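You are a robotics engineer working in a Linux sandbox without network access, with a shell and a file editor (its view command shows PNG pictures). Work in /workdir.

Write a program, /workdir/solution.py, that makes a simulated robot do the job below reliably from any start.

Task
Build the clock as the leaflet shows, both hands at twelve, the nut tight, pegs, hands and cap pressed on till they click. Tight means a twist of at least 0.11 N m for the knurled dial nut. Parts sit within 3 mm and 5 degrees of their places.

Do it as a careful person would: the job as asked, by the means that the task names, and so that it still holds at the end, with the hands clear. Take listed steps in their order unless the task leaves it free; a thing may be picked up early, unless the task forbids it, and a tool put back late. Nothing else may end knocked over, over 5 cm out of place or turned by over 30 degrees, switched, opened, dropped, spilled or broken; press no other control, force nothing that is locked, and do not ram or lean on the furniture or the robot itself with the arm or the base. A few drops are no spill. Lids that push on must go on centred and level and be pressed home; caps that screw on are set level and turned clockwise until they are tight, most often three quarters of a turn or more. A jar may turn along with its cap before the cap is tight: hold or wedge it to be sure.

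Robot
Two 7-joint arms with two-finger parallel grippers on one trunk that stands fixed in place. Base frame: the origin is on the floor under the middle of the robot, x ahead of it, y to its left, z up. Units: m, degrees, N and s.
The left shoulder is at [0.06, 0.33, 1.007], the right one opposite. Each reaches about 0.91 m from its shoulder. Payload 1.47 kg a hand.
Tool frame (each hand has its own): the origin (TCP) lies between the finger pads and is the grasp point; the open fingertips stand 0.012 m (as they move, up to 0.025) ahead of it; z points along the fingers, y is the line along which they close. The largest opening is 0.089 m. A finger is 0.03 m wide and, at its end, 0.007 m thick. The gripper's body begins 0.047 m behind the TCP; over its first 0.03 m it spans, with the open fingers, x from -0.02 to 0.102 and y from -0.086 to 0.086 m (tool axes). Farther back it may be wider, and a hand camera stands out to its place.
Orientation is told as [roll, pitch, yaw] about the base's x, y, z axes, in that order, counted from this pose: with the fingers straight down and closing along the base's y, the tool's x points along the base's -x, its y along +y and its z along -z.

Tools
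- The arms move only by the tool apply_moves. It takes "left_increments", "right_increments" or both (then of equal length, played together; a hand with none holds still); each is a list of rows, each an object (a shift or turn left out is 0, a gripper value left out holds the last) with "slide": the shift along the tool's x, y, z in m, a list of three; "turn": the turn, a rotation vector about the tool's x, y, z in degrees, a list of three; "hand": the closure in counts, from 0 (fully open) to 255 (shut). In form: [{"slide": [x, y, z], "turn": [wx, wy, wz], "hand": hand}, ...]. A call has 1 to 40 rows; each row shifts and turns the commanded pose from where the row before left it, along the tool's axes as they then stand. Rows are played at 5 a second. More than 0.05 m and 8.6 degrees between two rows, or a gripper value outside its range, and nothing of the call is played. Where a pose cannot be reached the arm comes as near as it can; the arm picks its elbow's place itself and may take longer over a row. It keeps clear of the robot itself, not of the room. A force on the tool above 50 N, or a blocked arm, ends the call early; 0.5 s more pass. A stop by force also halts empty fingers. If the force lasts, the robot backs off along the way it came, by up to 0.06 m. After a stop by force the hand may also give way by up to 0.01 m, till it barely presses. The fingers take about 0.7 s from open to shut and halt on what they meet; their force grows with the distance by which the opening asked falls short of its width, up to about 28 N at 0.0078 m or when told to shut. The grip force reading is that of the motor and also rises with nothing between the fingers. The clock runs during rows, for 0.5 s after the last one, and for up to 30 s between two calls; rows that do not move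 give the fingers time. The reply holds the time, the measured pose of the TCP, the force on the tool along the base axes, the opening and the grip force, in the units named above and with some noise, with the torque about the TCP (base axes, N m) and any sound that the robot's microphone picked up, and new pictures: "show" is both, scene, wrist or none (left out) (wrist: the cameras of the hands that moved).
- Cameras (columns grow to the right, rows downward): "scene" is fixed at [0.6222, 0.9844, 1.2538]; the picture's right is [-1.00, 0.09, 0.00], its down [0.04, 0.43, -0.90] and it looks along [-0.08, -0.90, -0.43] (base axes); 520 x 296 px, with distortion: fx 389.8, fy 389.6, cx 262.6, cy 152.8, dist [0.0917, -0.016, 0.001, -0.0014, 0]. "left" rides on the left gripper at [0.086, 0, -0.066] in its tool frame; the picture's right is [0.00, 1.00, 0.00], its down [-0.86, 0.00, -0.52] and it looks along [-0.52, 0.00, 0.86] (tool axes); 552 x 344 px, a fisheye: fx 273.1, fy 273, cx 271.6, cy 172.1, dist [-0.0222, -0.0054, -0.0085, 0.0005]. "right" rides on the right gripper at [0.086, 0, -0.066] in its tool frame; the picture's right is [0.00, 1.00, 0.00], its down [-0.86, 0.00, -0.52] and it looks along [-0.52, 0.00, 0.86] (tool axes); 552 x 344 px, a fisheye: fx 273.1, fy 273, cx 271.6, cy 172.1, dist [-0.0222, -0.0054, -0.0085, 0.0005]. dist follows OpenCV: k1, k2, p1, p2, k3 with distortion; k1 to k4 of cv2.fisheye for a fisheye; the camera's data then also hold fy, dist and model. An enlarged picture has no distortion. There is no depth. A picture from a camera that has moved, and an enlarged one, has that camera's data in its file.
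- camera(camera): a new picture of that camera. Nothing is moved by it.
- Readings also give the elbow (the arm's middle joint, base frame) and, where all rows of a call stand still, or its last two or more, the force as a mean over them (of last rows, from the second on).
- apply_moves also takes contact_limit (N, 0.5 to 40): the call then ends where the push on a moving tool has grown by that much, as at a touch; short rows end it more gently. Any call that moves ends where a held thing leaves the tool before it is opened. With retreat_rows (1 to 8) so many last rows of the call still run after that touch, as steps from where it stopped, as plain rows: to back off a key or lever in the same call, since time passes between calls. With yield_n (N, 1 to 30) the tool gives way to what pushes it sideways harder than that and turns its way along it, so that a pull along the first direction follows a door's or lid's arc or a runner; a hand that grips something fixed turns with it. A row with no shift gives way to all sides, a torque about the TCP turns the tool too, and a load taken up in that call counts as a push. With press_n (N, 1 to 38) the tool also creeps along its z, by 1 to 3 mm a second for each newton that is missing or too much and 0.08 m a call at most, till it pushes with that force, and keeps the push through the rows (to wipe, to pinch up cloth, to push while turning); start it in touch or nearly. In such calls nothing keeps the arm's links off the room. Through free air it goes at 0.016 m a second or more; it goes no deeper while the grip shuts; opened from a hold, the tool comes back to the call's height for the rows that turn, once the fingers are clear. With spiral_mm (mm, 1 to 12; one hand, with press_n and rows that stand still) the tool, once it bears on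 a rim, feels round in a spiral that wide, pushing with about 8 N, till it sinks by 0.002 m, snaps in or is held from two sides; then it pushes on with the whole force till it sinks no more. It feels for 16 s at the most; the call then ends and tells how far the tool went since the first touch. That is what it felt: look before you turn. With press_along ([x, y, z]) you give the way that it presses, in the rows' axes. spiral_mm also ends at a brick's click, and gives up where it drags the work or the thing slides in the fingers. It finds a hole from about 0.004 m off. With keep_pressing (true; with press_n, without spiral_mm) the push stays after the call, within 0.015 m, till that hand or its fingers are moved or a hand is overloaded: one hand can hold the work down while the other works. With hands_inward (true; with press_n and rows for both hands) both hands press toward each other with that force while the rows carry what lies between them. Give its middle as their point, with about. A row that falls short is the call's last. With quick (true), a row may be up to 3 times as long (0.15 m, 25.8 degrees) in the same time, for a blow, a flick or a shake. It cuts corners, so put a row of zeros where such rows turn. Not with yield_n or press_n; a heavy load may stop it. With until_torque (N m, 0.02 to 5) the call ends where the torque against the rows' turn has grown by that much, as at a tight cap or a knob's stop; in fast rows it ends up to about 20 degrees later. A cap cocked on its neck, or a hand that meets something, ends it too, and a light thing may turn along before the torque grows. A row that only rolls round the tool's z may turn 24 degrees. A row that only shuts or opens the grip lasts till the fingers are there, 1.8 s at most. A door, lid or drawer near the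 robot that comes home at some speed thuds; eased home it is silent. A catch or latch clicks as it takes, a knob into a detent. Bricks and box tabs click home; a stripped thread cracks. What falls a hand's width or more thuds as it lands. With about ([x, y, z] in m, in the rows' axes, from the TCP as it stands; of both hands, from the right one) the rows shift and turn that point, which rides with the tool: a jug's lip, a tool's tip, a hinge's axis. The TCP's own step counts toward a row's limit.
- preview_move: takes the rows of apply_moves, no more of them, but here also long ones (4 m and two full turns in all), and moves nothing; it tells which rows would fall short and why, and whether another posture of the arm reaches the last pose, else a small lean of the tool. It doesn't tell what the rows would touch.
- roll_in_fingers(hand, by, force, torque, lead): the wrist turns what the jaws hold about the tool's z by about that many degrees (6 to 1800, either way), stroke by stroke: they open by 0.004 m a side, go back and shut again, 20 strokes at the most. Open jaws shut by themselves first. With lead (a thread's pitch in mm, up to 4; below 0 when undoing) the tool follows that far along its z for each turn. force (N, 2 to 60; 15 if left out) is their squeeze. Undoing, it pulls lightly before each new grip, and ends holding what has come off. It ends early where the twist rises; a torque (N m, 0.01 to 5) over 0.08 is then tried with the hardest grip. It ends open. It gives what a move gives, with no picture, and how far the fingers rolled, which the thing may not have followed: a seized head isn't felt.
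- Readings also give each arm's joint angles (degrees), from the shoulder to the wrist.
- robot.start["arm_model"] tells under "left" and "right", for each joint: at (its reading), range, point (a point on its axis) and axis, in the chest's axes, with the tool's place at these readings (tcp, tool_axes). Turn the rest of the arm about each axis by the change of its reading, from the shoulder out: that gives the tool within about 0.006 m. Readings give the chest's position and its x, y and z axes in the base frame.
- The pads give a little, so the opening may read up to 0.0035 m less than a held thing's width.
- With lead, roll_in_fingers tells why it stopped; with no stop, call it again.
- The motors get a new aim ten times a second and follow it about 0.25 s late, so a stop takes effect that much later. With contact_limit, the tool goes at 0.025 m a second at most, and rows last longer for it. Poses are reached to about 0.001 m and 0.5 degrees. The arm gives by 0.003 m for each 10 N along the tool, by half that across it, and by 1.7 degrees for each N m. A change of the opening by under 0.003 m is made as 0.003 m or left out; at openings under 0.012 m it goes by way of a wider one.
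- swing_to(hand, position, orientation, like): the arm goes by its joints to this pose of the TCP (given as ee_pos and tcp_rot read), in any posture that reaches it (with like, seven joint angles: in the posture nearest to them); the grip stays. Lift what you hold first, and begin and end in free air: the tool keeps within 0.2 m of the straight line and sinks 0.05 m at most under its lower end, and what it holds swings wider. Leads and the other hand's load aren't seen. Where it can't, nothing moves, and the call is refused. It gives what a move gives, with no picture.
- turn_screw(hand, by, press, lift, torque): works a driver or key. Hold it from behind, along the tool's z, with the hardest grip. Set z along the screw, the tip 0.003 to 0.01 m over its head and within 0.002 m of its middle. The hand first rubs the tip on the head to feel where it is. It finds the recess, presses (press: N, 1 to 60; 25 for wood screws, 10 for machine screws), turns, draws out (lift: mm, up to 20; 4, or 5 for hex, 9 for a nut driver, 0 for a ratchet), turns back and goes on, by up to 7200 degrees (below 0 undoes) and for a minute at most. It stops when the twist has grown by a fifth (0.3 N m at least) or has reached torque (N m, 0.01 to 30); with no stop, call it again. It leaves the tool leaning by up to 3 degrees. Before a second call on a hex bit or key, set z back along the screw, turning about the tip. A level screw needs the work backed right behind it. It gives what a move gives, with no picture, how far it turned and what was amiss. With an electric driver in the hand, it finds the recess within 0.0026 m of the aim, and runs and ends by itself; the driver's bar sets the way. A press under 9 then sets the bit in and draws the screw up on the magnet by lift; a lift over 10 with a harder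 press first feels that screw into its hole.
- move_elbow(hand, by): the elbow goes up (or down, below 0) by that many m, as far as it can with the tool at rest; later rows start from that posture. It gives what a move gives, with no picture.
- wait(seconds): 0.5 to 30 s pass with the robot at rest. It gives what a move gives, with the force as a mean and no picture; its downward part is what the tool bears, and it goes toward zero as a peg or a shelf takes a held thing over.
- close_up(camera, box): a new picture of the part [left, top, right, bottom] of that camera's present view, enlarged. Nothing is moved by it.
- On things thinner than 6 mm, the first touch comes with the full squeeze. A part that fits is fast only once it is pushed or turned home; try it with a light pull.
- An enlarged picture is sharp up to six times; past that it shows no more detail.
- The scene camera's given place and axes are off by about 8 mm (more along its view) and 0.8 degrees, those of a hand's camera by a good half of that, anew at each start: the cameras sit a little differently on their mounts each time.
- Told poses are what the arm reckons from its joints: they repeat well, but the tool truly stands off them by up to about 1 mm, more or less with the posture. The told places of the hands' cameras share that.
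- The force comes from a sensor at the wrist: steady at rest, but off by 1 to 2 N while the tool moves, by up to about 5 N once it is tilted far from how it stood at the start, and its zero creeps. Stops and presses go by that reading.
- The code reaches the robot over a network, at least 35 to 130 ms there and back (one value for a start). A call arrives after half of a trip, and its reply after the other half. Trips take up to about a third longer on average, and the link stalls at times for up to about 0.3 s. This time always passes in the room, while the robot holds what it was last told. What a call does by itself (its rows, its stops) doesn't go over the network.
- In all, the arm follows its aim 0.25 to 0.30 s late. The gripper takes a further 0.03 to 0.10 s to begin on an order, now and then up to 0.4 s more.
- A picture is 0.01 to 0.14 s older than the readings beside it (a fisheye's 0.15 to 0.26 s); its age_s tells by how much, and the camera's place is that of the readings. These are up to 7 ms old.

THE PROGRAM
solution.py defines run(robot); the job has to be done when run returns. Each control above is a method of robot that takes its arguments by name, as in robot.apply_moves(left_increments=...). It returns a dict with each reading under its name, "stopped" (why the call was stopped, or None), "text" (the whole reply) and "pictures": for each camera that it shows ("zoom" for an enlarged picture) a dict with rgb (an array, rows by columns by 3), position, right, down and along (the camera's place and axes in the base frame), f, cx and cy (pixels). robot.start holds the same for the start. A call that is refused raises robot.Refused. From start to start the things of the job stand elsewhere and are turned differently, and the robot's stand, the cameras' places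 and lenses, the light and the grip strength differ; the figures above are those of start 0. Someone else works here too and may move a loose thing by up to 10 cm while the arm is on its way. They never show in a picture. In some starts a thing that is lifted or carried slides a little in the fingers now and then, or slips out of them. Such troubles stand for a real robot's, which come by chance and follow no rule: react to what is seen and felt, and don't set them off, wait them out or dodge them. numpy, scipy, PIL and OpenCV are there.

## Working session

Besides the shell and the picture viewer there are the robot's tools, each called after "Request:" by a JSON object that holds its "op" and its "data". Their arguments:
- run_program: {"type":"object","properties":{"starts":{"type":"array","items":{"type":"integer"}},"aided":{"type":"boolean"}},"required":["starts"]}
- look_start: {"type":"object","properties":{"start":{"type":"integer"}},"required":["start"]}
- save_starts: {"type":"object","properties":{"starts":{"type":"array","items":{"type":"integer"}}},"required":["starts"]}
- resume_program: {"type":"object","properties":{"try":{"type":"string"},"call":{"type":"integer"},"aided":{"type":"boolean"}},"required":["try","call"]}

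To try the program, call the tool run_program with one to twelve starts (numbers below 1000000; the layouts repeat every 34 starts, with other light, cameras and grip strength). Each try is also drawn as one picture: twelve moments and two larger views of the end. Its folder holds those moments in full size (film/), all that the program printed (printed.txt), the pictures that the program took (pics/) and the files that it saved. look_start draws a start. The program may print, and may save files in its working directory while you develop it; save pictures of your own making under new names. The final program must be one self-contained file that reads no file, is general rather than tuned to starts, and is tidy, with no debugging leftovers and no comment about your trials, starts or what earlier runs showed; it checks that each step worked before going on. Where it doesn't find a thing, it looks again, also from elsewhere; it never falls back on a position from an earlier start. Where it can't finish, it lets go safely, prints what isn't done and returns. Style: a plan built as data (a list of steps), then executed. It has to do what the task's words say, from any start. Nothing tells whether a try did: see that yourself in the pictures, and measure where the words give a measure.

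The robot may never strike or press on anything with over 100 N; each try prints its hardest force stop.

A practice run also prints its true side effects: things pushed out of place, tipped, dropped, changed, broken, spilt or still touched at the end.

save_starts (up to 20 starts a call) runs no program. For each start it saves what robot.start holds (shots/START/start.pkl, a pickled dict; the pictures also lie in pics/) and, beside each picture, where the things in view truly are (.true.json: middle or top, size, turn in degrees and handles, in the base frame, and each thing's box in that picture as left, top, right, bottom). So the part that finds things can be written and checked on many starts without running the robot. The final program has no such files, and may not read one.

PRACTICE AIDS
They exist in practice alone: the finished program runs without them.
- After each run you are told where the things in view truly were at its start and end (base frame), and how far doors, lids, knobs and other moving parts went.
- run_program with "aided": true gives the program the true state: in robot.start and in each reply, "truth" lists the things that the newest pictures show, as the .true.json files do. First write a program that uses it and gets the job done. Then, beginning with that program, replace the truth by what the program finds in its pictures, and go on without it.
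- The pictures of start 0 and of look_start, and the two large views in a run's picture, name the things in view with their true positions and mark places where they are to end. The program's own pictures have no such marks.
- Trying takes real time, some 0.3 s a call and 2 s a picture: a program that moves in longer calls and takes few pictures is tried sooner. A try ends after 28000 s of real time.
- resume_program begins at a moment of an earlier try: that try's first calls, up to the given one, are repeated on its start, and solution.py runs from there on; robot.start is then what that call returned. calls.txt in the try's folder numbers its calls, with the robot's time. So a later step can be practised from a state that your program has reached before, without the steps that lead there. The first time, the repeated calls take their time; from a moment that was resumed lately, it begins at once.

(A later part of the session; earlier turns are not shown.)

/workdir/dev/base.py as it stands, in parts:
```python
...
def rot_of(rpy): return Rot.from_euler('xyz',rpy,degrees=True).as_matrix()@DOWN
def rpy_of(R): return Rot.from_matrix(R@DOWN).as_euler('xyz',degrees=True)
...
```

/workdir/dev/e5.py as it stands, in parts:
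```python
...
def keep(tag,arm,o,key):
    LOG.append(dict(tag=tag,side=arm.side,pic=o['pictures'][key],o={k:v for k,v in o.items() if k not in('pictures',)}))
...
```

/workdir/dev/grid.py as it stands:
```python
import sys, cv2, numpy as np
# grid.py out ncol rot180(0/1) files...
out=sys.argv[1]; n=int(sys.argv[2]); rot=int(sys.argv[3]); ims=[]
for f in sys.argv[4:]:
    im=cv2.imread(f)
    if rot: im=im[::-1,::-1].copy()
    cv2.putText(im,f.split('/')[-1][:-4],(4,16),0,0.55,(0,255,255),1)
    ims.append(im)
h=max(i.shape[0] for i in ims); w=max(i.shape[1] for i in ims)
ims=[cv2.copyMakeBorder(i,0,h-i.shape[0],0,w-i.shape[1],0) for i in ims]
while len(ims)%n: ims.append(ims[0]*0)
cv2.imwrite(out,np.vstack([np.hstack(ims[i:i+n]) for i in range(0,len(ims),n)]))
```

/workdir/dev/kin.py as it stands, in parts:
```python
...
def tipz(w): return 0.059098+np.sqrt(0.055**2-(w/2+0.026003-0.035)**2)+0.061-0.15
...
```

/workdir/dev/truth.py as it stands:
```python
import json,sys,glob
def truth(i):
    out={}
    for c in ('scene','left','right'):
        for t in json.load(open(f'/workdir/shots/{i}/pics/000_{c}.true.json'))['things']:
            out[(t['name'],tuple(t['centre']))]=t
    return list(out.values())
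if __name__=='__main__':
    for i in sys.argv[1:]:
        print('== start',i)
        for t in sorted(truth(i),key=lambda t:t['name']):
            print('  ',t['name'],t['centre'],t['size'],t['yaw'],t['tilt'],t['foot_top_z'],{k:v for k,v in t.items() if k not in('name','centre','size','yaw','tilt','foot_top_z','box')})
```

```bash
cd /workdir && cat > dev/cal2.py <<'EOF'
import pickle,sys,numpy as np,cv2
sys.path.insert(0,'dev')
from base import *
from scipy.optimize import least_squares
from scipy.ndimage import map_coordinates, gaussian_filter
np.set_printoptions(precision=3,suppress=True,linewidth=160)
def refine(g,c,r0):
    for it in range(2):
        a=np.linspace(0,2*np.pi,40,endpoint=False); r=np.arange(r0*0.5,r0*1.6,0.25)
        X=c[0]+np.cos(a)[:,None]*r; Y=c[1]+np.sin(a)[:,None]*r
        v=map_coordinates(g,[Y,X],order=1,mode='nearest')
        out=np.median(v[:,-6:],axis=1)
        d=np.gradient(v,axis=1)*(v>0.3*out[:,None])
        k=d.argmax(1); pts=np.c_[X[np.arange(40),k],Y[np.arange(40),k]]
        e=cv2.fitEllipse(pts.astype(np.float32)); c=np.array(e[0])
    return c,max(e[1])/2
def holes(pic):
    im=pic['rgb'].astype(np.float32); g=im.mean(2)
    bg=cv2.medianBlur(pic['rgb'],41).astype(np.float32)
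    wood=(bg[...,0]>bg[...,2]*1.2)
    rel=g/(bg.mean(2)+1)
    m=((rel<0.7)&wood).astype(np.uint8)
    n,lab,st,ce=cv2.connectedComponentsWithStats(m)
    out=[]; gs=gaussian_filter(g,0.7)
    for i in range(1,n):
        x,y,w,h,a=st[i]
        if 80<a<600 and 0.7<w/h<1.4 and a>0.6*w*h and x>4 and y>4 and x+w<548 and y+h<548:
            c,r=refine(gs,ce[i],np.sqrt(a/np.pi)); out.append(np.r_[c,r])
    return np.array(out)
def cam(pic,x):
    C=np.array([pic['right'],pic['down'],pic['along']]).T; C=Rot.from_matrix(C).as_matrix()
    return pic['position']+C@x[:3], C@Rot.from_rotvec(x[3:6]).as_matrix()
def proj(pic,x,P):
    p,C=cam(pic,x); d=(P-p)@C
    return np.c_[pic['cx']+pic['f']*d[:,0]/d[:,2],pic['cy']+pic['f']*d[:,1]/d[:,2]]
def ring(c):
    a=c[4]+np.arange(12)*np.pi/6
    return np.c_[c[0]+c[3]*np.cos(a),c[1]+c[3]*np.sin(a),np.full(12,c[2])]
def back(pic,x,uv,z):
    p,C=cam(pic,x); d=np.c_[(uv[:,0]-pic['cx'])/pic['f'],(uv[:,1]-pic['cy'])/pic['f'],np.ones(len(uv))]@C.T
    return p+d*((z-p[2])/d[:,2])[:,None]
def solve(V,T,use=None,prior=True):
    c=np.array(T['centre']); yaw=np.radians(T['yaw']+90); z=T['foot_top_z'][0]+0.024
    H=[holes(e['pic']) for e in V]
    c0=np.array([c[0]-0.018*np.cos(yaw),c[1]-0.018*np.sin(yaw),z,0.06*T['size'][0]/0.144 if T['size'][0]<T['size'][1] else 0.06*T['size'][1]/0.144,yaw])
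    M=[]
    for e,h in zip(V,H):
        P=back(e['pic'],np.zeros(6),h[:,:2],z); D=np.linalg.norm(P[:,None]-ring(c0)[None],axis=2); k=D.argmin(1); ok=D.min(1)<0.011
        M.append((k[ok],h[ok,:2]))
    use=range(len(V)) if use is None else use
    def res(v):
        r=[(proj(V[i]['pic'],v[5:],ring(v[:5])[M[i][0]])-M[i][1]).ravel() for i in use]
        return np.concatenate(r+[v[5:8]/0.004*1.0,v[8:]/np.radians(0.4)*1.0])
    s=least_squares(res,np.r_[c0,np.zeros(6)],x_scale=0.001,loss='soft_l1',f_scale=1.5)
    per=[proj(V[i]['pic'],s.x[5:],ring(s.x[:5])[M[i][0]])-M[i][1] for i in range(len(V))]
    return s.x,per,c0,H
if __name__=='__main__':
  out={}
  for s in (0,2,4,6,7,8,10,13):
    L=pickle.load(open(f'runs/008_start{s}/log.pkl','rb'))
    T=[t for t in L[0]['o']['truth']+L[1]['o']['truth'] if t['name']=='clock case'][0]
    for side in ('left','right'):
        V=[e for e in L if e['tag']=='case' and e['side']==side]
        x,per,c0,H=solve(V,T); out[s,side]=x
        print(s,side,'ring',x[:4]*1000,'%.2f'%np.degrees(x[4]),'truth',c0[:3]*1000,'dt',x[5:8]*1000,'dr',np.degrees(x[8:]))
        print('    mean res',[tuple(np.round(p.mean(0),1).tolist()) for p in per],'std %.2f'%np.mean([p.std(0).mean() for p in per]))
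  pickle.dump(out,open('dev/cal2.pkl','wb'))
EOF
python3 dev/cal2.py
```

```text
0 left ring [675.095  34.311 767.409  60.576] 1.34 truth [675.003  33.686 768.   ] dt [ 1.902 -2.261 -2.197] dr [ 0.422  0.15  -0.106]
    mean res [(-0.2, -0.4), (-0.3, -0.1), (0.0, -0.2), (-0.0, 0.1), (0.1, 0.2), (0.2, 0.1), (0.0, 0.2)] std 0.11
0 right ring [675.069  33.793 767.057  60.799] 1.07 truth [675.003  33.686 768.   ] dt [-0.283 -0.819 -4.93 ] dr [ 0.062 -0.155  0.572]
    mean res [(-0.2, 0.5), (0.4, 0.0), (0.2, 0.5), (0.2, 0.1), (-0.1, -0.3), (-0.3, -0.2), (-0.2, -0.4)] std 0.07
2 left ring [628.496 149.075 769.82   66.046] 7.52 truth [631.134 148.806 767.   ] dt [-3.65  -2.351  2.838] dr [ 0.018  0.202 -0.194]
    mean res [(-0.8, -0.6), (0.2, -0.1), (0.3, 0.2), (-0.0, 0.2), (-0.2, 0.1), (-0.1, 0.1), (0.6, 0.2)] std 0.13
2 right ring [628.485 148.151 768.169  66.072] 7.38 truth [631.134 148.806 767.   ] dt [2.002 3.153 3.331] dr [ 0.159 -0.102  0.071]
    mean res [(-0.2, 0.3), (-0.1, -0.2), (0.1, -0.1), (0.1, -0.3), (-0.0, 0.0), (-0.1, 0.1), (0.1, 0.1)] std 0.17
4 left ring [730.653 -82.645 773.113  64.229] -4.95 truth [732.068 -82.431 772.   ] dt [ 0.327 -7.264 -7.625] dr [ 0.239 -0.349  0.139]
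    mean res [(-0.3, -0.3), (7.8, 19.3), (0.0, 0.0), (0.1, 0.2), (-2.6, 7.2), (-0.7, 0.2), (1.6, -0.1)] std 4.76
4 right ring [732.996 -81.797 773.967  64.002] -4.73 truth [732.068 -82.431 772.   ] dt [-1.612 -1.481 -7.703] dr [-0.194 -0.261 -0.32 ]
    mean res [(-0.3, 0.6), (-0.1, 0.5), (-0.6, -0.0), (-0.0, 0.1), (0.2, -0.2), (0.1, -0.4), (0.7, -0.4)] std 0.14
6 left ring [726.588 -48.856 761.925  66.111] 4.03 truth [728.044 -49.256 759.   ] dt [  0.665  -2.23  -10.727] dr [ 0.277 -0.315  0.27 ]
    mean res [(-0.2, -0.2), (0.4, 0.3), (-0.3, 0.4), (-0.1, 0.1), (0.2, -0.1), (0.1, -0.2), (-0.1, -0.3)] std 0.10
6 right ring [725.643 -49.204 761.525  66.447] 3.95 truth [728.044 -49.256 759.   ] dt [ 3.911  5.22  -8.788] dr [ 0.01  -0.029 -0.384]
    mean res [(0.0, 0.2), (-0.1, -0.0), (-0.1, -0.1), (0.2, -0.0), (-0.1, -0.0), (-0.1, 0.0), (0.1, -0.0)] std 0.11
7 left ring [655.712   1.45  754.567  59.297] 3.41 truth [655.025   1.058 755.   ] dt [-3.255 -1.148 -9.125] dr [-0.242  0.093  0.303]
    mean res [(0.6, -0.4), (-0.1, 0.5), (-0.5, 0.0), (-0.0, -0.0), (-0.2, -0.1), (-0.2, 0.0), (0.3, -0.1)] std 0.15
7 right ring [655.37    0.861 754.005  59.344] 3.27 truth [655.025   1.058 755.   ] dt [ 0.972  3.267 -2.904] dr [ 0.164 -0.19   0.331]
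    mean res [(0.6, -0.4), (-0.1, -0.1), (0.1, -0.1), (0.0, 0.1), (-0.4, 0.0), (-0.3, 0.3), (0.2, 0.2)] std 0.08
8 left ring [671.482 -24.456 766.898  61.996] 2.66 truth [673.025 -24.942 767.   ] dt [-3.711 -1.78   3.097] dr [ 0.229 -0.696 -0.044]
    mean res [(-0.2, 0.1), (0.2, 0.1), (-0.0, 0.2), (0.1, 0.1), (0.0, -0.2), (-0.1, -0.2), (-0.1, -0.2)] std 0.11
8 right ring [671.271 -23.838 767.337  61.842] 2.69 truth [673.025 -24.942 767.   ] dt [-2.698  0.64   7.883] dr [-0.119 -0.291 -0.171]
    mean res [(0.5, -0.1), (-0.0, -0.3), (0.3, -0.1), (0.2, 0.0), (-0.1, 0.1), (-0.0, 0.2), (-0.8, 0.2)] std 0.13
10 left ring [ 727.535 -105.795  763.345   61.716] 0.97 truth [ 728.003 -105.314  763.   ] dt [-1.274  5.712 -5.508] dr [0.09  0.074 0.319]
    mean res [(0.2, -0.1), (0.1, 0.1), (-0.1, 0.1), (0.0, 0.3), (0.3, 0.0), (0.4, -0.2), (-0.9, -0.1)] std 0.12
10 right ring [ 730.027 -105.837  764.513   61.746] 0.81 truth [ 728.003 -105.314  763.   ] dt [ 2.069  2.161 -2.576] dr [-0.203  0.211  0.261]
    mean res [(0.5, 0.4), (-0.0, 0.6), (-0.6, 0.1), (-0.1, 0.2), (0.2, -0.3), (-0.1, -0.4), (0.1, -0.5)] std 0.19
13 left ring [655.69  -27.594 758.921  62.139] 2.30 truth [656.011 -27.628 759.   ] dt [ -4.26   -6.055 -10.723] dr [-0.517  0.09   0.745]
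    mean res [(0.0, 0.1), (0.0, 0.1), (-0.2, -0.0), (-0.2, -0.0), (0.3, 0.0), (0.2, -0.1), (-0.3, -0.1)] std 0.08
13 right ring [654.579 -28.132 759.019  61.985] 2.56 truth [656.011 -27.628 759.   ] dt [-0.125  4.94   2.987] dr [ 0.061 -0.143 -0.449]
    mean res [(-0.1, -0.6), (-0.5, 0.2), (-0.3, -0.3), (-0.0, 0.2), (0.3, 0.2), (0.4, 0.0), (0.1, 0.2)] std 0.13
```

```bash
cd /workdir && cat > dev/cal3.py <<'EOF'
import pickle,sys,numpy as np,cv2
sys.path.insert(0,'dev')
from base import *
from kin import tipz
from cal2 import *
CAL=pickle.load(open('dev/cal2.pkl','rb'))
ims=[]
for s,side in ((0,'left'),(0,'right'),(2,'left'),(13,'left')):
    L=pickle.load(open(f'runs/008_start{s}/log.pkl','rb'))
    x=CAL[s,side][5:]
    for e in [e for e in L if e['tag']=='finger' and e['side']==side]:
        pic=e['pic']; p=np.array(e['pose'][side+'_ee_pos']); R=rot_of(e['pose'][side+'_tcp_rot']); w=e['pose'][side+'_opening']
        print(w,pic['f'])
        im=np.ascontiguousarray((255*(pic['rgb'][:,:,::-1]/255.)**0.6).astype(np.uint8))
        for sg in (-1,1):
            for y in (0,0.006):
                P=np.array([[-0.015,sg*(w/2+y),tipz(w)-0.03],[-0.015,sg*(w/2+y),tipz(w)],[0.015,sg*(w/2+y),tipz(w)],[0.015,sg*(w/2+y),tipz(w)-0.03]])
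                u=proj(pic,x,p+P@R.T); cv2.polylines(im,[np.round(u*16).astype(np.int32)],False,(0,0,255) if y==0 else (0,255,0),1,cv2.LINE_AA,4)
        ims.append(cv2.resize(im[::-1,::-1],(440,440)))
cv2.imwrite('v/a.png',np.vstack([np.hstack(ims[i:i+4]) for i in range(0,16,4)]))
EOF
python3 dev/cal3.py | tr '\n' ';'
```

```text
0.0888 718.3;Traceback (most recent call last):
  File "/workdir/dev/cal3.py", line 17, in <module>
    P=np.array([[-0.015,sg*(w/2+y),tipz(w)-0.03],[-0.015,sg*(w/2+y),tipz(w)],[0.015,sg*(w/2+y),tipz(w)],[0.015,sg*(w/2+y),tipz(w)-0.03]])
                                   ~~~~^^^
  File "/workdir/dev/kin.py", line 50, in tipz
    def tipz(w): return 0.059098+np.sqrt(0.055**2-(w/2+0.026003-0.035)**2)+0.061-0.15
                                 ^^
NameError: name 'np' is not defined
```

View /workdir/v/a.png

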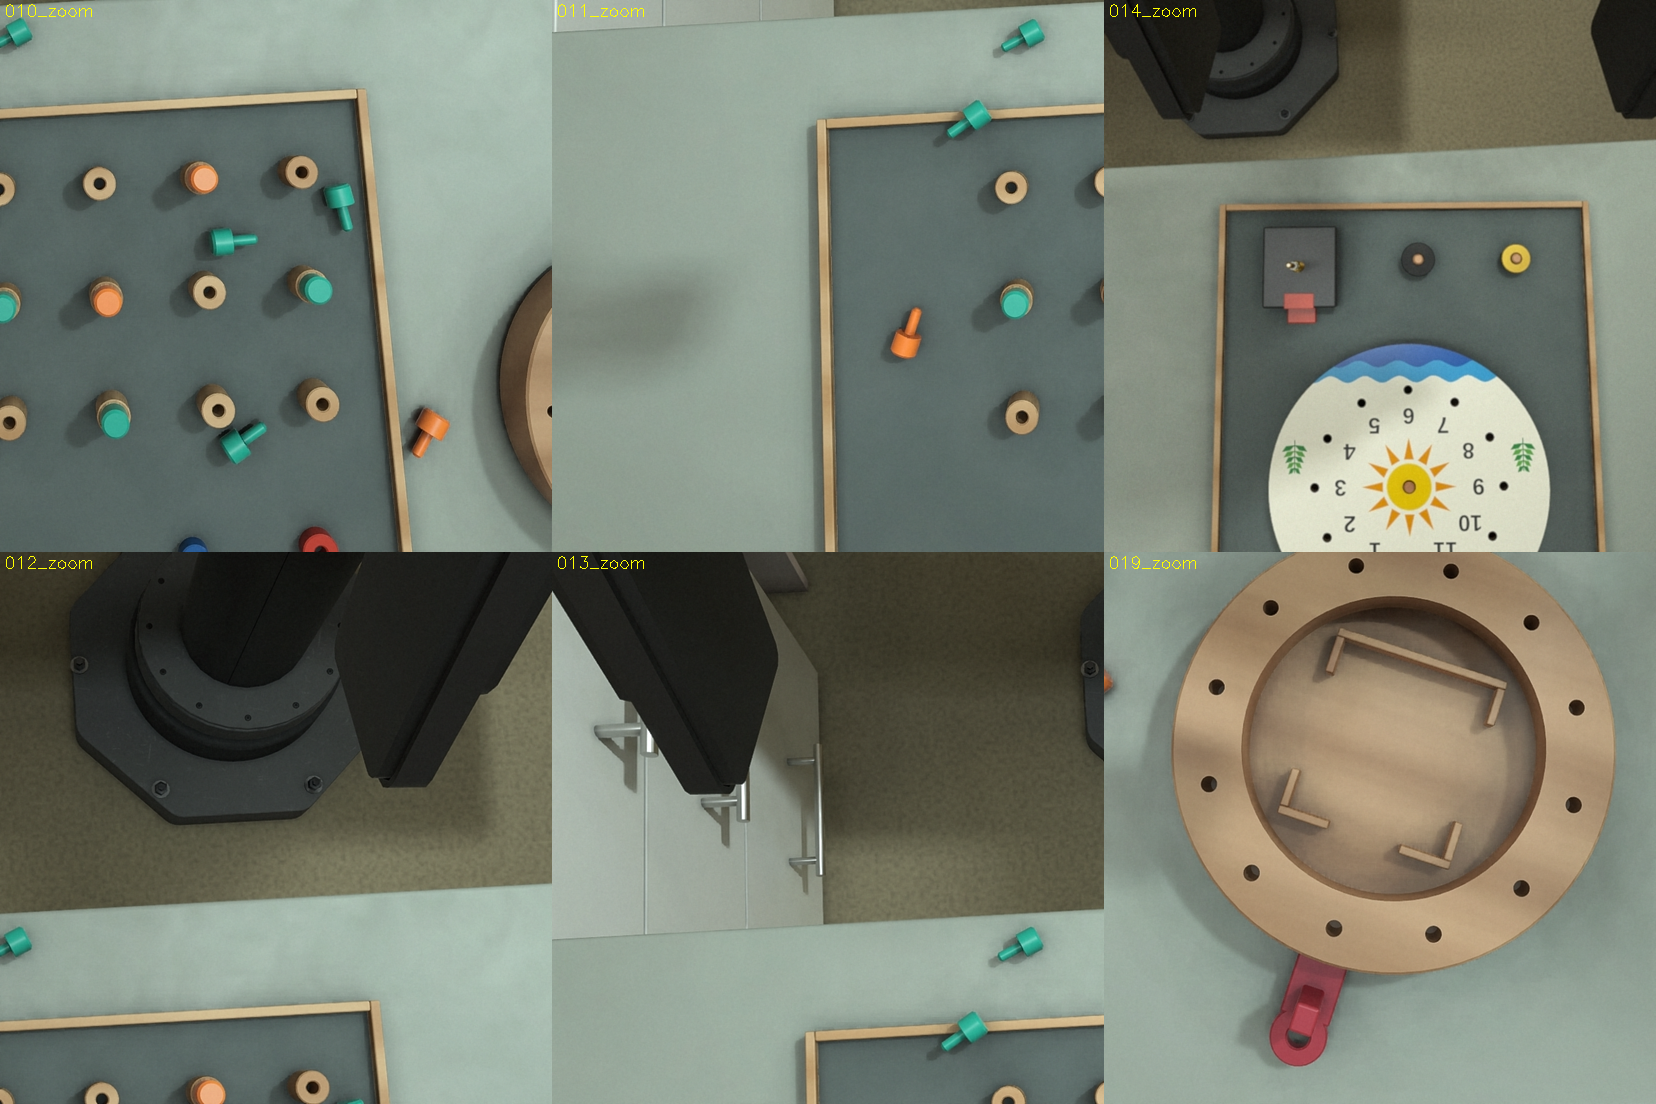

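```bash
cd /workdir && sed -i 's/^from kin import tipz/exec(open("dev\/kin.py").read())/' dev/cal3.py && python3 dev/cal3.py | tr '\n' ';'
```

```text
0.0888 718.3;0.0888 689.4;0.0447 661.1;0.0137 1125.5;0.0888 718.3;0.0888 689.4;0.0441 661.1;0.0141 1125.5;0.0888 718.3;0.0888 689.4;0.0446 661.1;0.0145 1125.5;0.0888 718.3;0.0888 689.4;0.044 661.1;0.014 1125.5;
```

View /workdir/v/a.png

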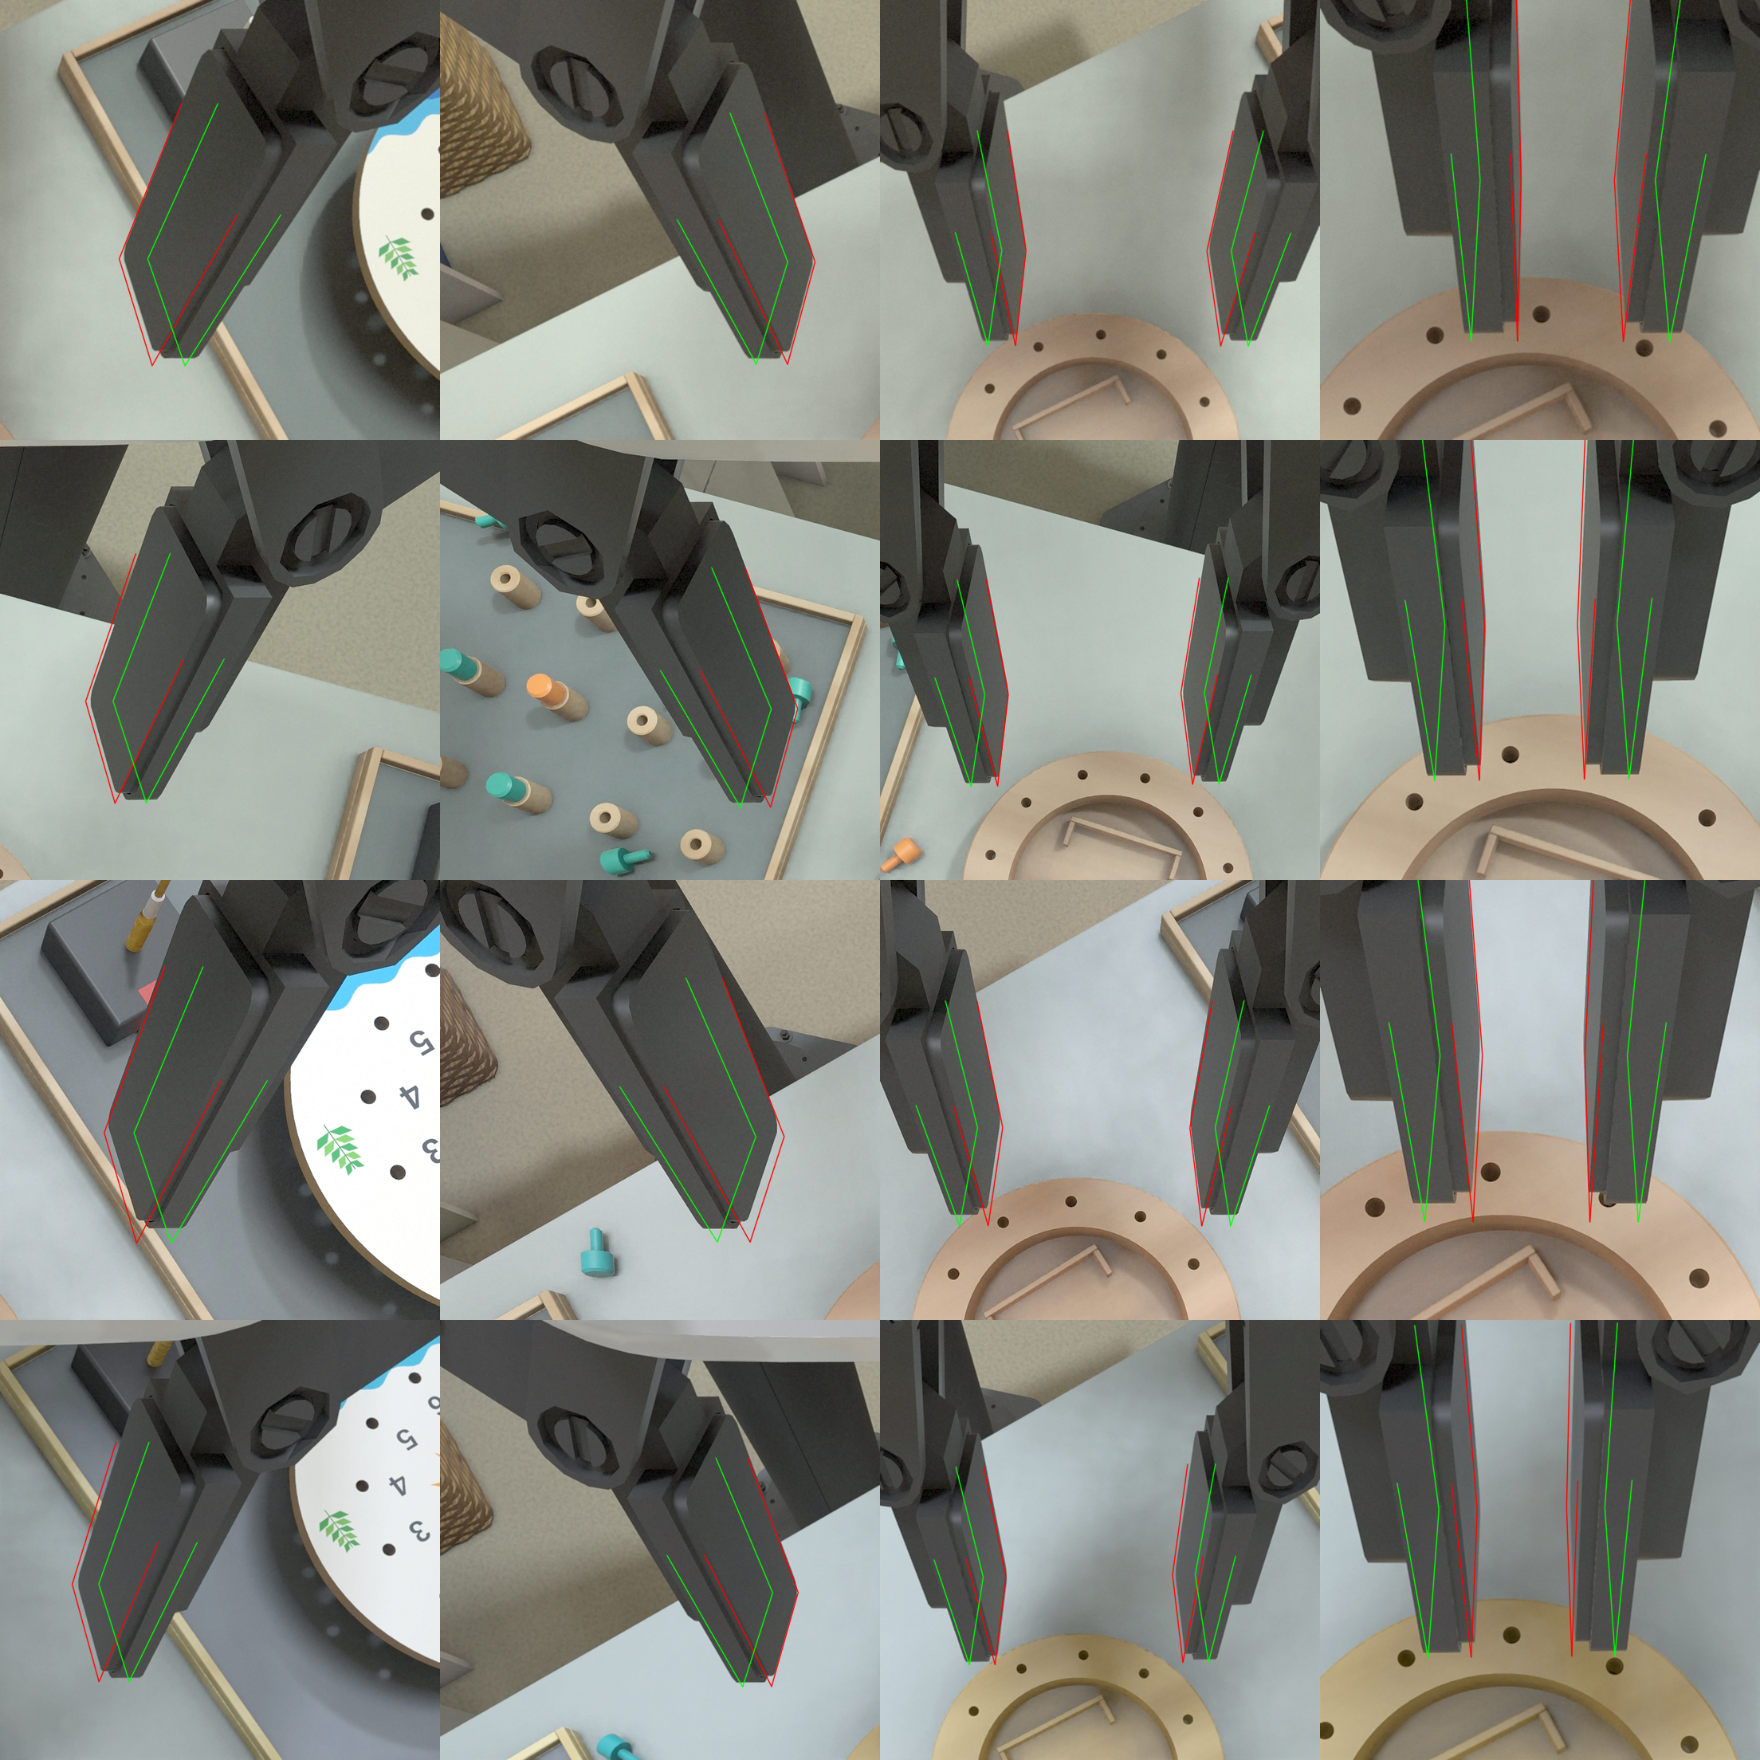

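```bash
cd /workdir && cat > dev/cal4.py <<'EOF'
import pickle,sys,numpy as np,cv2
sys.path.insert(0,'dev')
from base import *
exec(open("dev/kin.py").read())
from cal2 import *
from scipy.sparse import lil_matrix
CAL=pickle.load(open('dev/cal2.pkl','rb'))
# line params mm
G0=np.array([-15,0.3, 0.3,-0.5, 14,-1.2, 15.5,9.0, 6,-12.])
def lines(G,w,sg):
    G=G/1000; t=np.linspace(0,1,8); o=np.ones(8)
    A=np.c_[G[0]*o,G[1]*o,-0.028+0.020*t]
    B=np.c_[-0.009+0.018*t,G[2]*o,G[3]*o]
    C=np.c_[G[4]*o,0.0045+0.003*t,G[5]*o]
    D=np.c_[G[6]*o,G[7]*o,-0.011+0.005*t]
    out=[]
    for P in (A,B,C,D):
        P=P.copy(); P[:,1]=sg*(P[:,1]+w/2); P[:,2]+=tipz(w); out.append(P)
    return out
def edges(e,side,x,G,w,reach):
    pic=e['pic']; p=np.array(e['pose'][side+'_ee_pos']); R=rot_of(e['pose'][side+'_tcp_rot'])
    g=gaussian_filter(np.log(pic['rgb'].astype(np.float32).mean(2)+20),0.8); g=gaussian_filter(pic['rgb'].astype(np.float32).mean(2),0.8); out=[]
    for sg in (-1,1):
        mid=proj(pic,x,p+np.array([[0.0,sg*(w/2+0.005),tipz(w)-0.012]])@R.T)[0]
        for k,P in enumerate(lines(G,w,sg)):
            u=proj(pic,x,p+P@R.T)
            if u.min()<20 or u.max()>532: continue
            d=u[-1]-u[0]; n=np.array([-d[1],d[0]])/np.linalg.norm(d)
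            if n@(u.mean(0)-mid)<0: n=-n
            s=np.arange(-reach,reach+.01,0.5); Q=u[:,None]+s[None,:,None]*n
            v=map_coordinates(g,[Q[...,1],Q[...,0]],order=1,mode='nearest'); dv=np.gradient(v,axis=1)*2
            for i in range(8):
                j=np.argmax(dv[i,1:-1]*(v[i,1:-1]<0.5*(60+v[i].max()))*(np.maximum.accumulate(v[i])[:-2]<=v[i,1:-1]+25))+1
                if dv[i,j]<10: continue
                a,b,c=dv[i,j-1:j+2]; f=np.clip(0.5*(a-c)/(a-2*b+c-1e-9),-1,1)
                out.append((sg,k,i,*(Q[i,j]+0.5*f*n)))
    return np.array(out)
def tool_cam(e,side):
    pic=dict(e['pic']); return pic
def fres(e,side,x,G,w,E):
    pic=e['pic']; p=np.array(e['pose'][side+'_ee_pos']); R=rot_of(e['pose'][side+'_tcp_rot']); r=np.zeros(len(E))
    for sg in (-1,1):
        for k,P in enumerate(lines(G,w,sg)):
            m=(E[:,0]==sg)&(E[:,1]==k)
            if not m.any(): continue
            u=proj(pic,x,p+P[[0,-1]]@R.T); d=u[1]-u[0]; n=np.array([-d[1],d[0]])/np.linalg.norm(d)
            r[m]=(E[m,3:]-u[0])@n*sg
    return r
if __name__=='__main__':
  D=[]
  for s in (0,2,4,6,7,8,10,13):
    L=pickle.load(open(f'runs/008_start{s}/log.pkl','rb'))
    for side in ('left','right'):
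        V=[e for e in L if e['tag']=='case' and e['side']==side]; F=[e for e in L if e['tag']=='finger' and e['side']==side]
        x=CAL[s,side]; M=[]
        for e in V:
            h=holes(e['pic']); Dd=np.linalg.norm(h[:,None,:2]-proj(e['pic'],x[5:],ring(x[:5]))[None],axis=2); ok=Dd.min(1)<3
            M.append((Dd.argmin(1)[ok],h[ok,:2]))
        # express finger pictures with the mean told mount
        off=[];rot=[]
        for e in V+F:
            p=np.array(e['pose'][side+'_ee_pos']); R=rot_of(e['pose'][side+'_tcp_rot']); pic=e['pic']
            off.append(R.T@(pic['position']-p)); rot.append(R.T@np.array([pic['right'],pic['down'],pic['along']]).T)
        off=np.mean(off,0); rot=Rot.from_matrix(rot).mean().as_matrix()
        for e in F:
            e['pose']={side+'_ee_pos':[0,0,0],side+'_tcp_rot':rpy_of(np.eye(3)),side+'_opening':e['pose'][side+'_opening']}
            e['pic'].update(position=off,right=rot[:,0],down=rot[:,1],along=rot[:,2])
        for e in V: e['pic'].pop('rgb')
        D.append(dict(s=s,side=side,V=V,F=F,M=M,x=np.r_[x,[e['pose'][side+'_opening'] for e in F[2:]]]))
  G=G0.copy()
  W=lambda v,j:0.0888 if j<2 else v[11+j-2]
  def res1(d,v,G,parts=False):
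      a=np.concatenate([(proj(e['pic'],v[5:11],ring(v[:5])[m[0]])-m[1]).ravel() for e,m in zip(d['V'],d['M'])])/2.0
      b=np.concatenate([fres(e,d['side'],v[5:11],G,W(v,j),E) for j,(e,E) in enumerate(zip(d['F'],d['E'])) if len(E)])/1.0
      c=np.array([(v[11+j]-d['F'][2+j]['pose'][d['side']+'_opening'])/0.0003 for j in range(2)])
      return (a,b,c) if parts else np.r_[a,b,c]
  for reach in (22,10,5):
    for d in D: d['E']=[edges(e,d['side'],d['x'][5:11],G,W(d['x'],j),reach) for j,e in enumerate(d['F'])]
    for it in range(5):
      # Gauss-Newton with Schur complement
      H=np.diag(1/np.array([1,1,1,1,1.5,1.5,1,1,1,1.])**2)*0.3; g=H@(G-G0); keep=[]
      for d in D:
          v=d['x']; r=res1(d,v,G); wt=1/np.sqrt(1+(r/1.0)**2)
          J=np.array([(res1(d,v+1e-6*np.eye(13)[k],G)-r)/1e-6 for k in range(13)]).T*wt[:,None]
          K=np.array([(res1(d,v,G+1e-3*np.eye(10)[k])-r)/1e-3 for k in range(10)]).T*wt[:,None]; r=r*wt
          Ai=np.linalg.inv(J.T@J); H+=K.T@K-K.T@J@Ai@J.T@K; g+=K.T@r-K.T@J@Ai@J.T@r; keep.append((Ai,J,K,r))
      dG=-np.linalg.solve(H,g); G=G+dG
      for d,(Ai,J,K,r) in zip(D,keep): d['x']=d['x']-Ai@J.T@(r+K@dG)
    print(reach,G,np.sqrt(np.diag(np.linalg.inv(H))))
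  for d in D:
      a,b,c=res1(d,d['x'],G,True); v=d['x']
      print(d['s'],d['side'],'ring',v[:4]*1000,'dt',v[5:8]*1000,'dr',np.degrees(v[8:11]),'holes %.2f fingers %.2f (%d) w'%(a.std()*2,1.48*np.median(abs(b)),len(b)),c*0.3)
  pickle.dump({(d['s'],d['side']):d['x'] for d in D},open('dev/cal4.pkl','wb'))
EOF
time python3 dev/cal4.py
```

```text
22 [-14.652  -0.041  -0.052  -1.425  15.419  -2.089  15.851   6.895   6.    -12.   ] [0.203 0.041 0.039 0.203 0.158 0.228 0.186 0.047 1.826 1.826]
10 [-14.616  -0.051  -0.06   -1.446  15.555  -2.246  15.868   6.887   6.    -12.   ] [0.202 0.041 0.039 0.204 0.163 0.233 0.185 0.046 1.826 1.826]
5 [-14.623  -0.05   -0.058  -1.441  15.545  -2.238  15.856   6.89    6.    -12.   ] [0.202 0.041 0.039 0.204 0.163 0.233 0.185 0.046 1.826 1.826]
0 left ring [675.053  34.047 767.523  60.631] dt [ 2.212 -2.624 -2.565] dr [0.35  0.129 0.014] holes 0.35 fingers 0.18 (158) w [0.058 0.135]
0 right ring [675.     33.634 767.064  60.816] dt [-0.12  -0.498 -4.991] dr [ 0.104 -0.147  0.399] holes 0.38 fingers 0.13 (167) w [-0.061  0.032]
2 left ring [628.792 149.016 769.334  65.877] dt [-3.536 -4.143  3.698] dr [-0.297  0.153 -0.09 ] holes 0.61 fingers 0.16 (159) w [-0.271 -0.083]
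2 right ring [628.412 148.333 768.261  66.085] dt [1.536 3.686 3.268] dr [ 0.278 -0.037  0.013] holes 0.32 fingers 0.18 (165) w [0.015 0.08 ]
4 left ring [730.643 -82.771 773.065  64.123] dt [-0.369 -6.962 -7.304] dr [ 0.327 -0.176  0.022] holes 0.59 fingers 0.18 (142) w [0.141 0.116]
4 right ring [732.477 -81.791 774.568  64.224] dt [-1.975  0.849 -8.931] dr [ 0.176 -0.223 -0.308] holes 0.74 fingers 0.14 (178) w [0.059 0.336]
6 left ring [726.423 -49.188 762.036  66.12 ] dt [  1.787  -1.999 -10.829] dr [ 0.325 -0.47   0.216] holes 0.38 fingers 0.16 (170) w [-0.173 -0.088]
6 right ring [725.831 -49.288 761.068  66.219] dt [ 3.794  5.07  -7.509] dr [ 0.04   0.027 -0.402] holes 0.34 fingers 0.18 (171) w [-0.132 -0.101]
7 left ring [655.629   1.386 754.261  59.177] dt [-3.365 -0.529 -8.237] dr [-0.096  0.139  0.329] holes 0.40 fingers 0.22 (154) w [-0.009  0.063]
7 right ring [655.293   0.807 753.879  59.31 ] dt [ 0.941  3.726 -2.586] dr [ 0.253 -0.17   0.266] holes 0.31 fingers 0.14 (178) w [-0.029  0.016]
8 left ring [671.657 -24.623 766.866  61.995] dt [-3.593 -3.343  2.938] dr [-0.075 -0.709  0.007] holes 0.41 fingers 0.15 (156) w [-0.08   0.009]
8 right ring [671.498 -23.918 767.397  61.835] dt [-2.804 -0.221  7.742] dr [-0.278 -0.222 -0.226] holes 0.42 fingers 0.15 (163) w [-0.075  0.013]
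10 left ring [ 727.477 -105.856  763.672   61.798] dt [-1.927  5.724 -6.145] dr [0.072 0.231 0.368] holes 0.37 fingers 0.17 (165) w [-0.143  0.229]
10 right ring [ 729.651 -105.945  765.341   62.029] dt [ 1.895  4.356 -4.284] dr [0.155 0.268 0.087] holes 0.77 fingers 0.15 (183) w [-0.135  0.234]
13 left ring [655.463 -27.899 758.895  62.131] dt [ -3.57   -5.607 -10.628] dr [-0.437  0.032  0.651] holes 0.35 fingers 0.13 (172) w [-0.085 -0.019]
13 right ring [654.676 -27.924 758.731  61.868] dt [-0.735  3.907  3.592] dr [-0.12  -0.056 -0.328] holes 0.48 fingers 0.12 (185) w [-0.053  0.235]
real	0m22.667s
user	0m22.696s
sys	0m0.232s
```

```bash
cd /workdir && cat > dev/sz.py <<'EOF'
import pickle,sys,numpy as np
sys.path.insert(0,'dev')
from truth import truth
C=pickle.load(open('dev/cal4.pkl','rb'))
from collections import defaultdict
S=defaultdict(list)
for s in (0,2,4,6,7,8,10,13):
    r=(C[s,'left'][3]+C[s,'right'][3])/2; k=r/0.06
    L=pickle.load(open(f'runs/008_start{s}/log.pkl','rb'))
    T={}
    for e in L:
        for t in e['o']['truth']: T[t['name'],tuple(t['centre'])]=t
    for t in truth(s): T[t['name'],tuple(t['centre'])]=t
    z0=[t for t in T.values() if t['name']=='clock case'][0]['foot_top_z'][0]
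    print(s,'k %.3f'%k,'table',z0,'ring z',((C[s,'left'][2]+C[s,'right'][2])/2-z0)/k)
    for t in T.values(): S[t['name'],round(t['tilt']/45)].append(np.r_[np.array(t['size'])/k,(np.array(t['foot_top_z'])-z0)/k,(t['centre'][2]-z0)/k]*1000)
for n,v in sorted(S.items()): print(n,len(v),np.round(np.mean(v,0),1),np.round(np.std(v,0),1))
print(L[0]['o']['truth'][:3])
EOF
python3 dev/sz.py
```

```text
0 k 1.012 table 0.744 ring z 0.023016339347520565
2 k 1.100 table 0.743 ring z 0.02345890215992922
4 k 1.070 table 0.748 ring z 0.024137580055593556
6 k 1.103 table 0.735 ring z 0.02407649018833973
7 k 0.987 table 0.731 ring z 0.023364772788099612
8 k 1.032 table 0.743 ring z 0.023384931905775213
10 k 1.032 table 0.739 ring z 0.024718211812795873
13 k 1.033 table 0.735 ring z 0.02304510631338977
('brass washer', 0) 8 [20.5 19.6  1.8 14.  15.6 14.9] [0.2 0.3 0.3 0.5 0.3 0.5]
('clock case', 0) 8 [142.4 178.8  31.9   0.   31.9  15.9] [0.2 0.5 0.2 0.  0.3 0.4]
('clock movement', 0) 8 [52.5 69.4 52.   5.7 57.7 31.5] [0.2 0.4 0.4 0.3 0.4 0.4]
('knurled dial nut', 0) 1 [19.8 18.8  7.9  0.   7.9  4. ] [0. 0. 0. 0. 0. 0.]
('orange hour peg', 0) 7 [12.  12.  21.6  7.5 28.7 18.2] [0.3 0.3 0.2 0.5 0.3 0.4]
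('orange hour peg', 2) 18 [12.2 12.2 21.5  4.  18.1 11.2] [0.3 0.3 0.2 1.5 2.3 1.9]
('orange hour peg', 4) 1 [12.6 12.6 21.3  0.  21.3 10.7] [0. 0. 0. 0. 0. 0.]
('printed clock dial', 0) 8 [177.2 177.9   3.8  38.6  42.2  40.3] [0.3 0.3 0.1 0.4 0.5 0.5]
('rubber washer', 0) 8 [24.4 23.3  1.9 14.  15.9 14.9] [0.2 0.3 0.1 0.5 0.4 0.5]
('short hour hand', 0) 1 [15.8 41.5  7.9  5.9 12.8  8.9] [0. 0. 0. 0. 0. 0.]
('teal hour peg', 0) 14 [12.1 12.1 21.5  7.6 28.8 18.3] [0.3 0.3 0.2 0.4 0.3 0.4]
('teal hour peg', 2) 50 [12.2 12.2 21.5  3.8 17.9 11. ] [0.3 0.3 0.2 2.1 2.5 2.2]
[{'name': 'clock case', 'centre': [0.674, -0.027, 0.751], 'size': [0.147, 0.185, 0.033], 'yaw': -88.0, 'tilt': 0, 'foot_top_z': [0.735, 0.768]}, {'name': 'clock movement', 'centre': [0.5, 0.211, 0.767], 'size': [0.054, 0.072, 0.054], 'yaw': -84.0, 'tilt': 0, 'foot_top_z': [0.741, 0.794]}, {'name': 'printed clock dial', 'centre': [0.631, 0.303, 0.776], 'size': [0.183, 0.184, 0.004], 'yaw': -84.0, 'tilt': 0, 'foot_top_z': [0.774, 0.778]}]
```

```bash
cd /workdir && ls runs/004_start1/pics | grep png | tr '\n' ' '; ls v
```

```text
000_left.png 000_right.png 000_scene.png 002_right.png 003_zoom.png 004_zoom.png 005_zoom.png 006_zoom.png 011_right.png 012_zoom.png 013_zoom.png 016_right.png 018_zoom.png 019_zoom.png 022_right.png 023_zoom.png 027_right.png 028_zoom.png 031_right.png 032_zoom.png 036_right.png 037_zoom.png 041_left.png 042_zoom.png 046_left.png 047_zoom.png 050_left.png 052_zoom.png 055_left.png 056_zoom.png 060_left.png 061_zoom.png 064_left.png 065_zoom.png 069_left.png 070_zoom.png 073_left.png 074_zoom.png a.png
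b.png
c.png
m1.png
m2.png
```

```bash
cd /workdir && P=runs/004_start1/pics; python3 dev/grid.py v/a.png 4 1 $P/003_zoom.png $P/012_zoom.png $P/013_zoom.png $P/018_zoom.png $P/019_zoom.png $P/023_zoom.png $P/028_zoom.png $P/032_zoom.png $P/037_zoom.png $P/042_zoom.png $P/047_zoom.png $P/052_zoom.png $P/056_zoom.png $P/061_zoom.png $P/065_zoom.png $P/070_zoom.png
```

```text
(no output)
```

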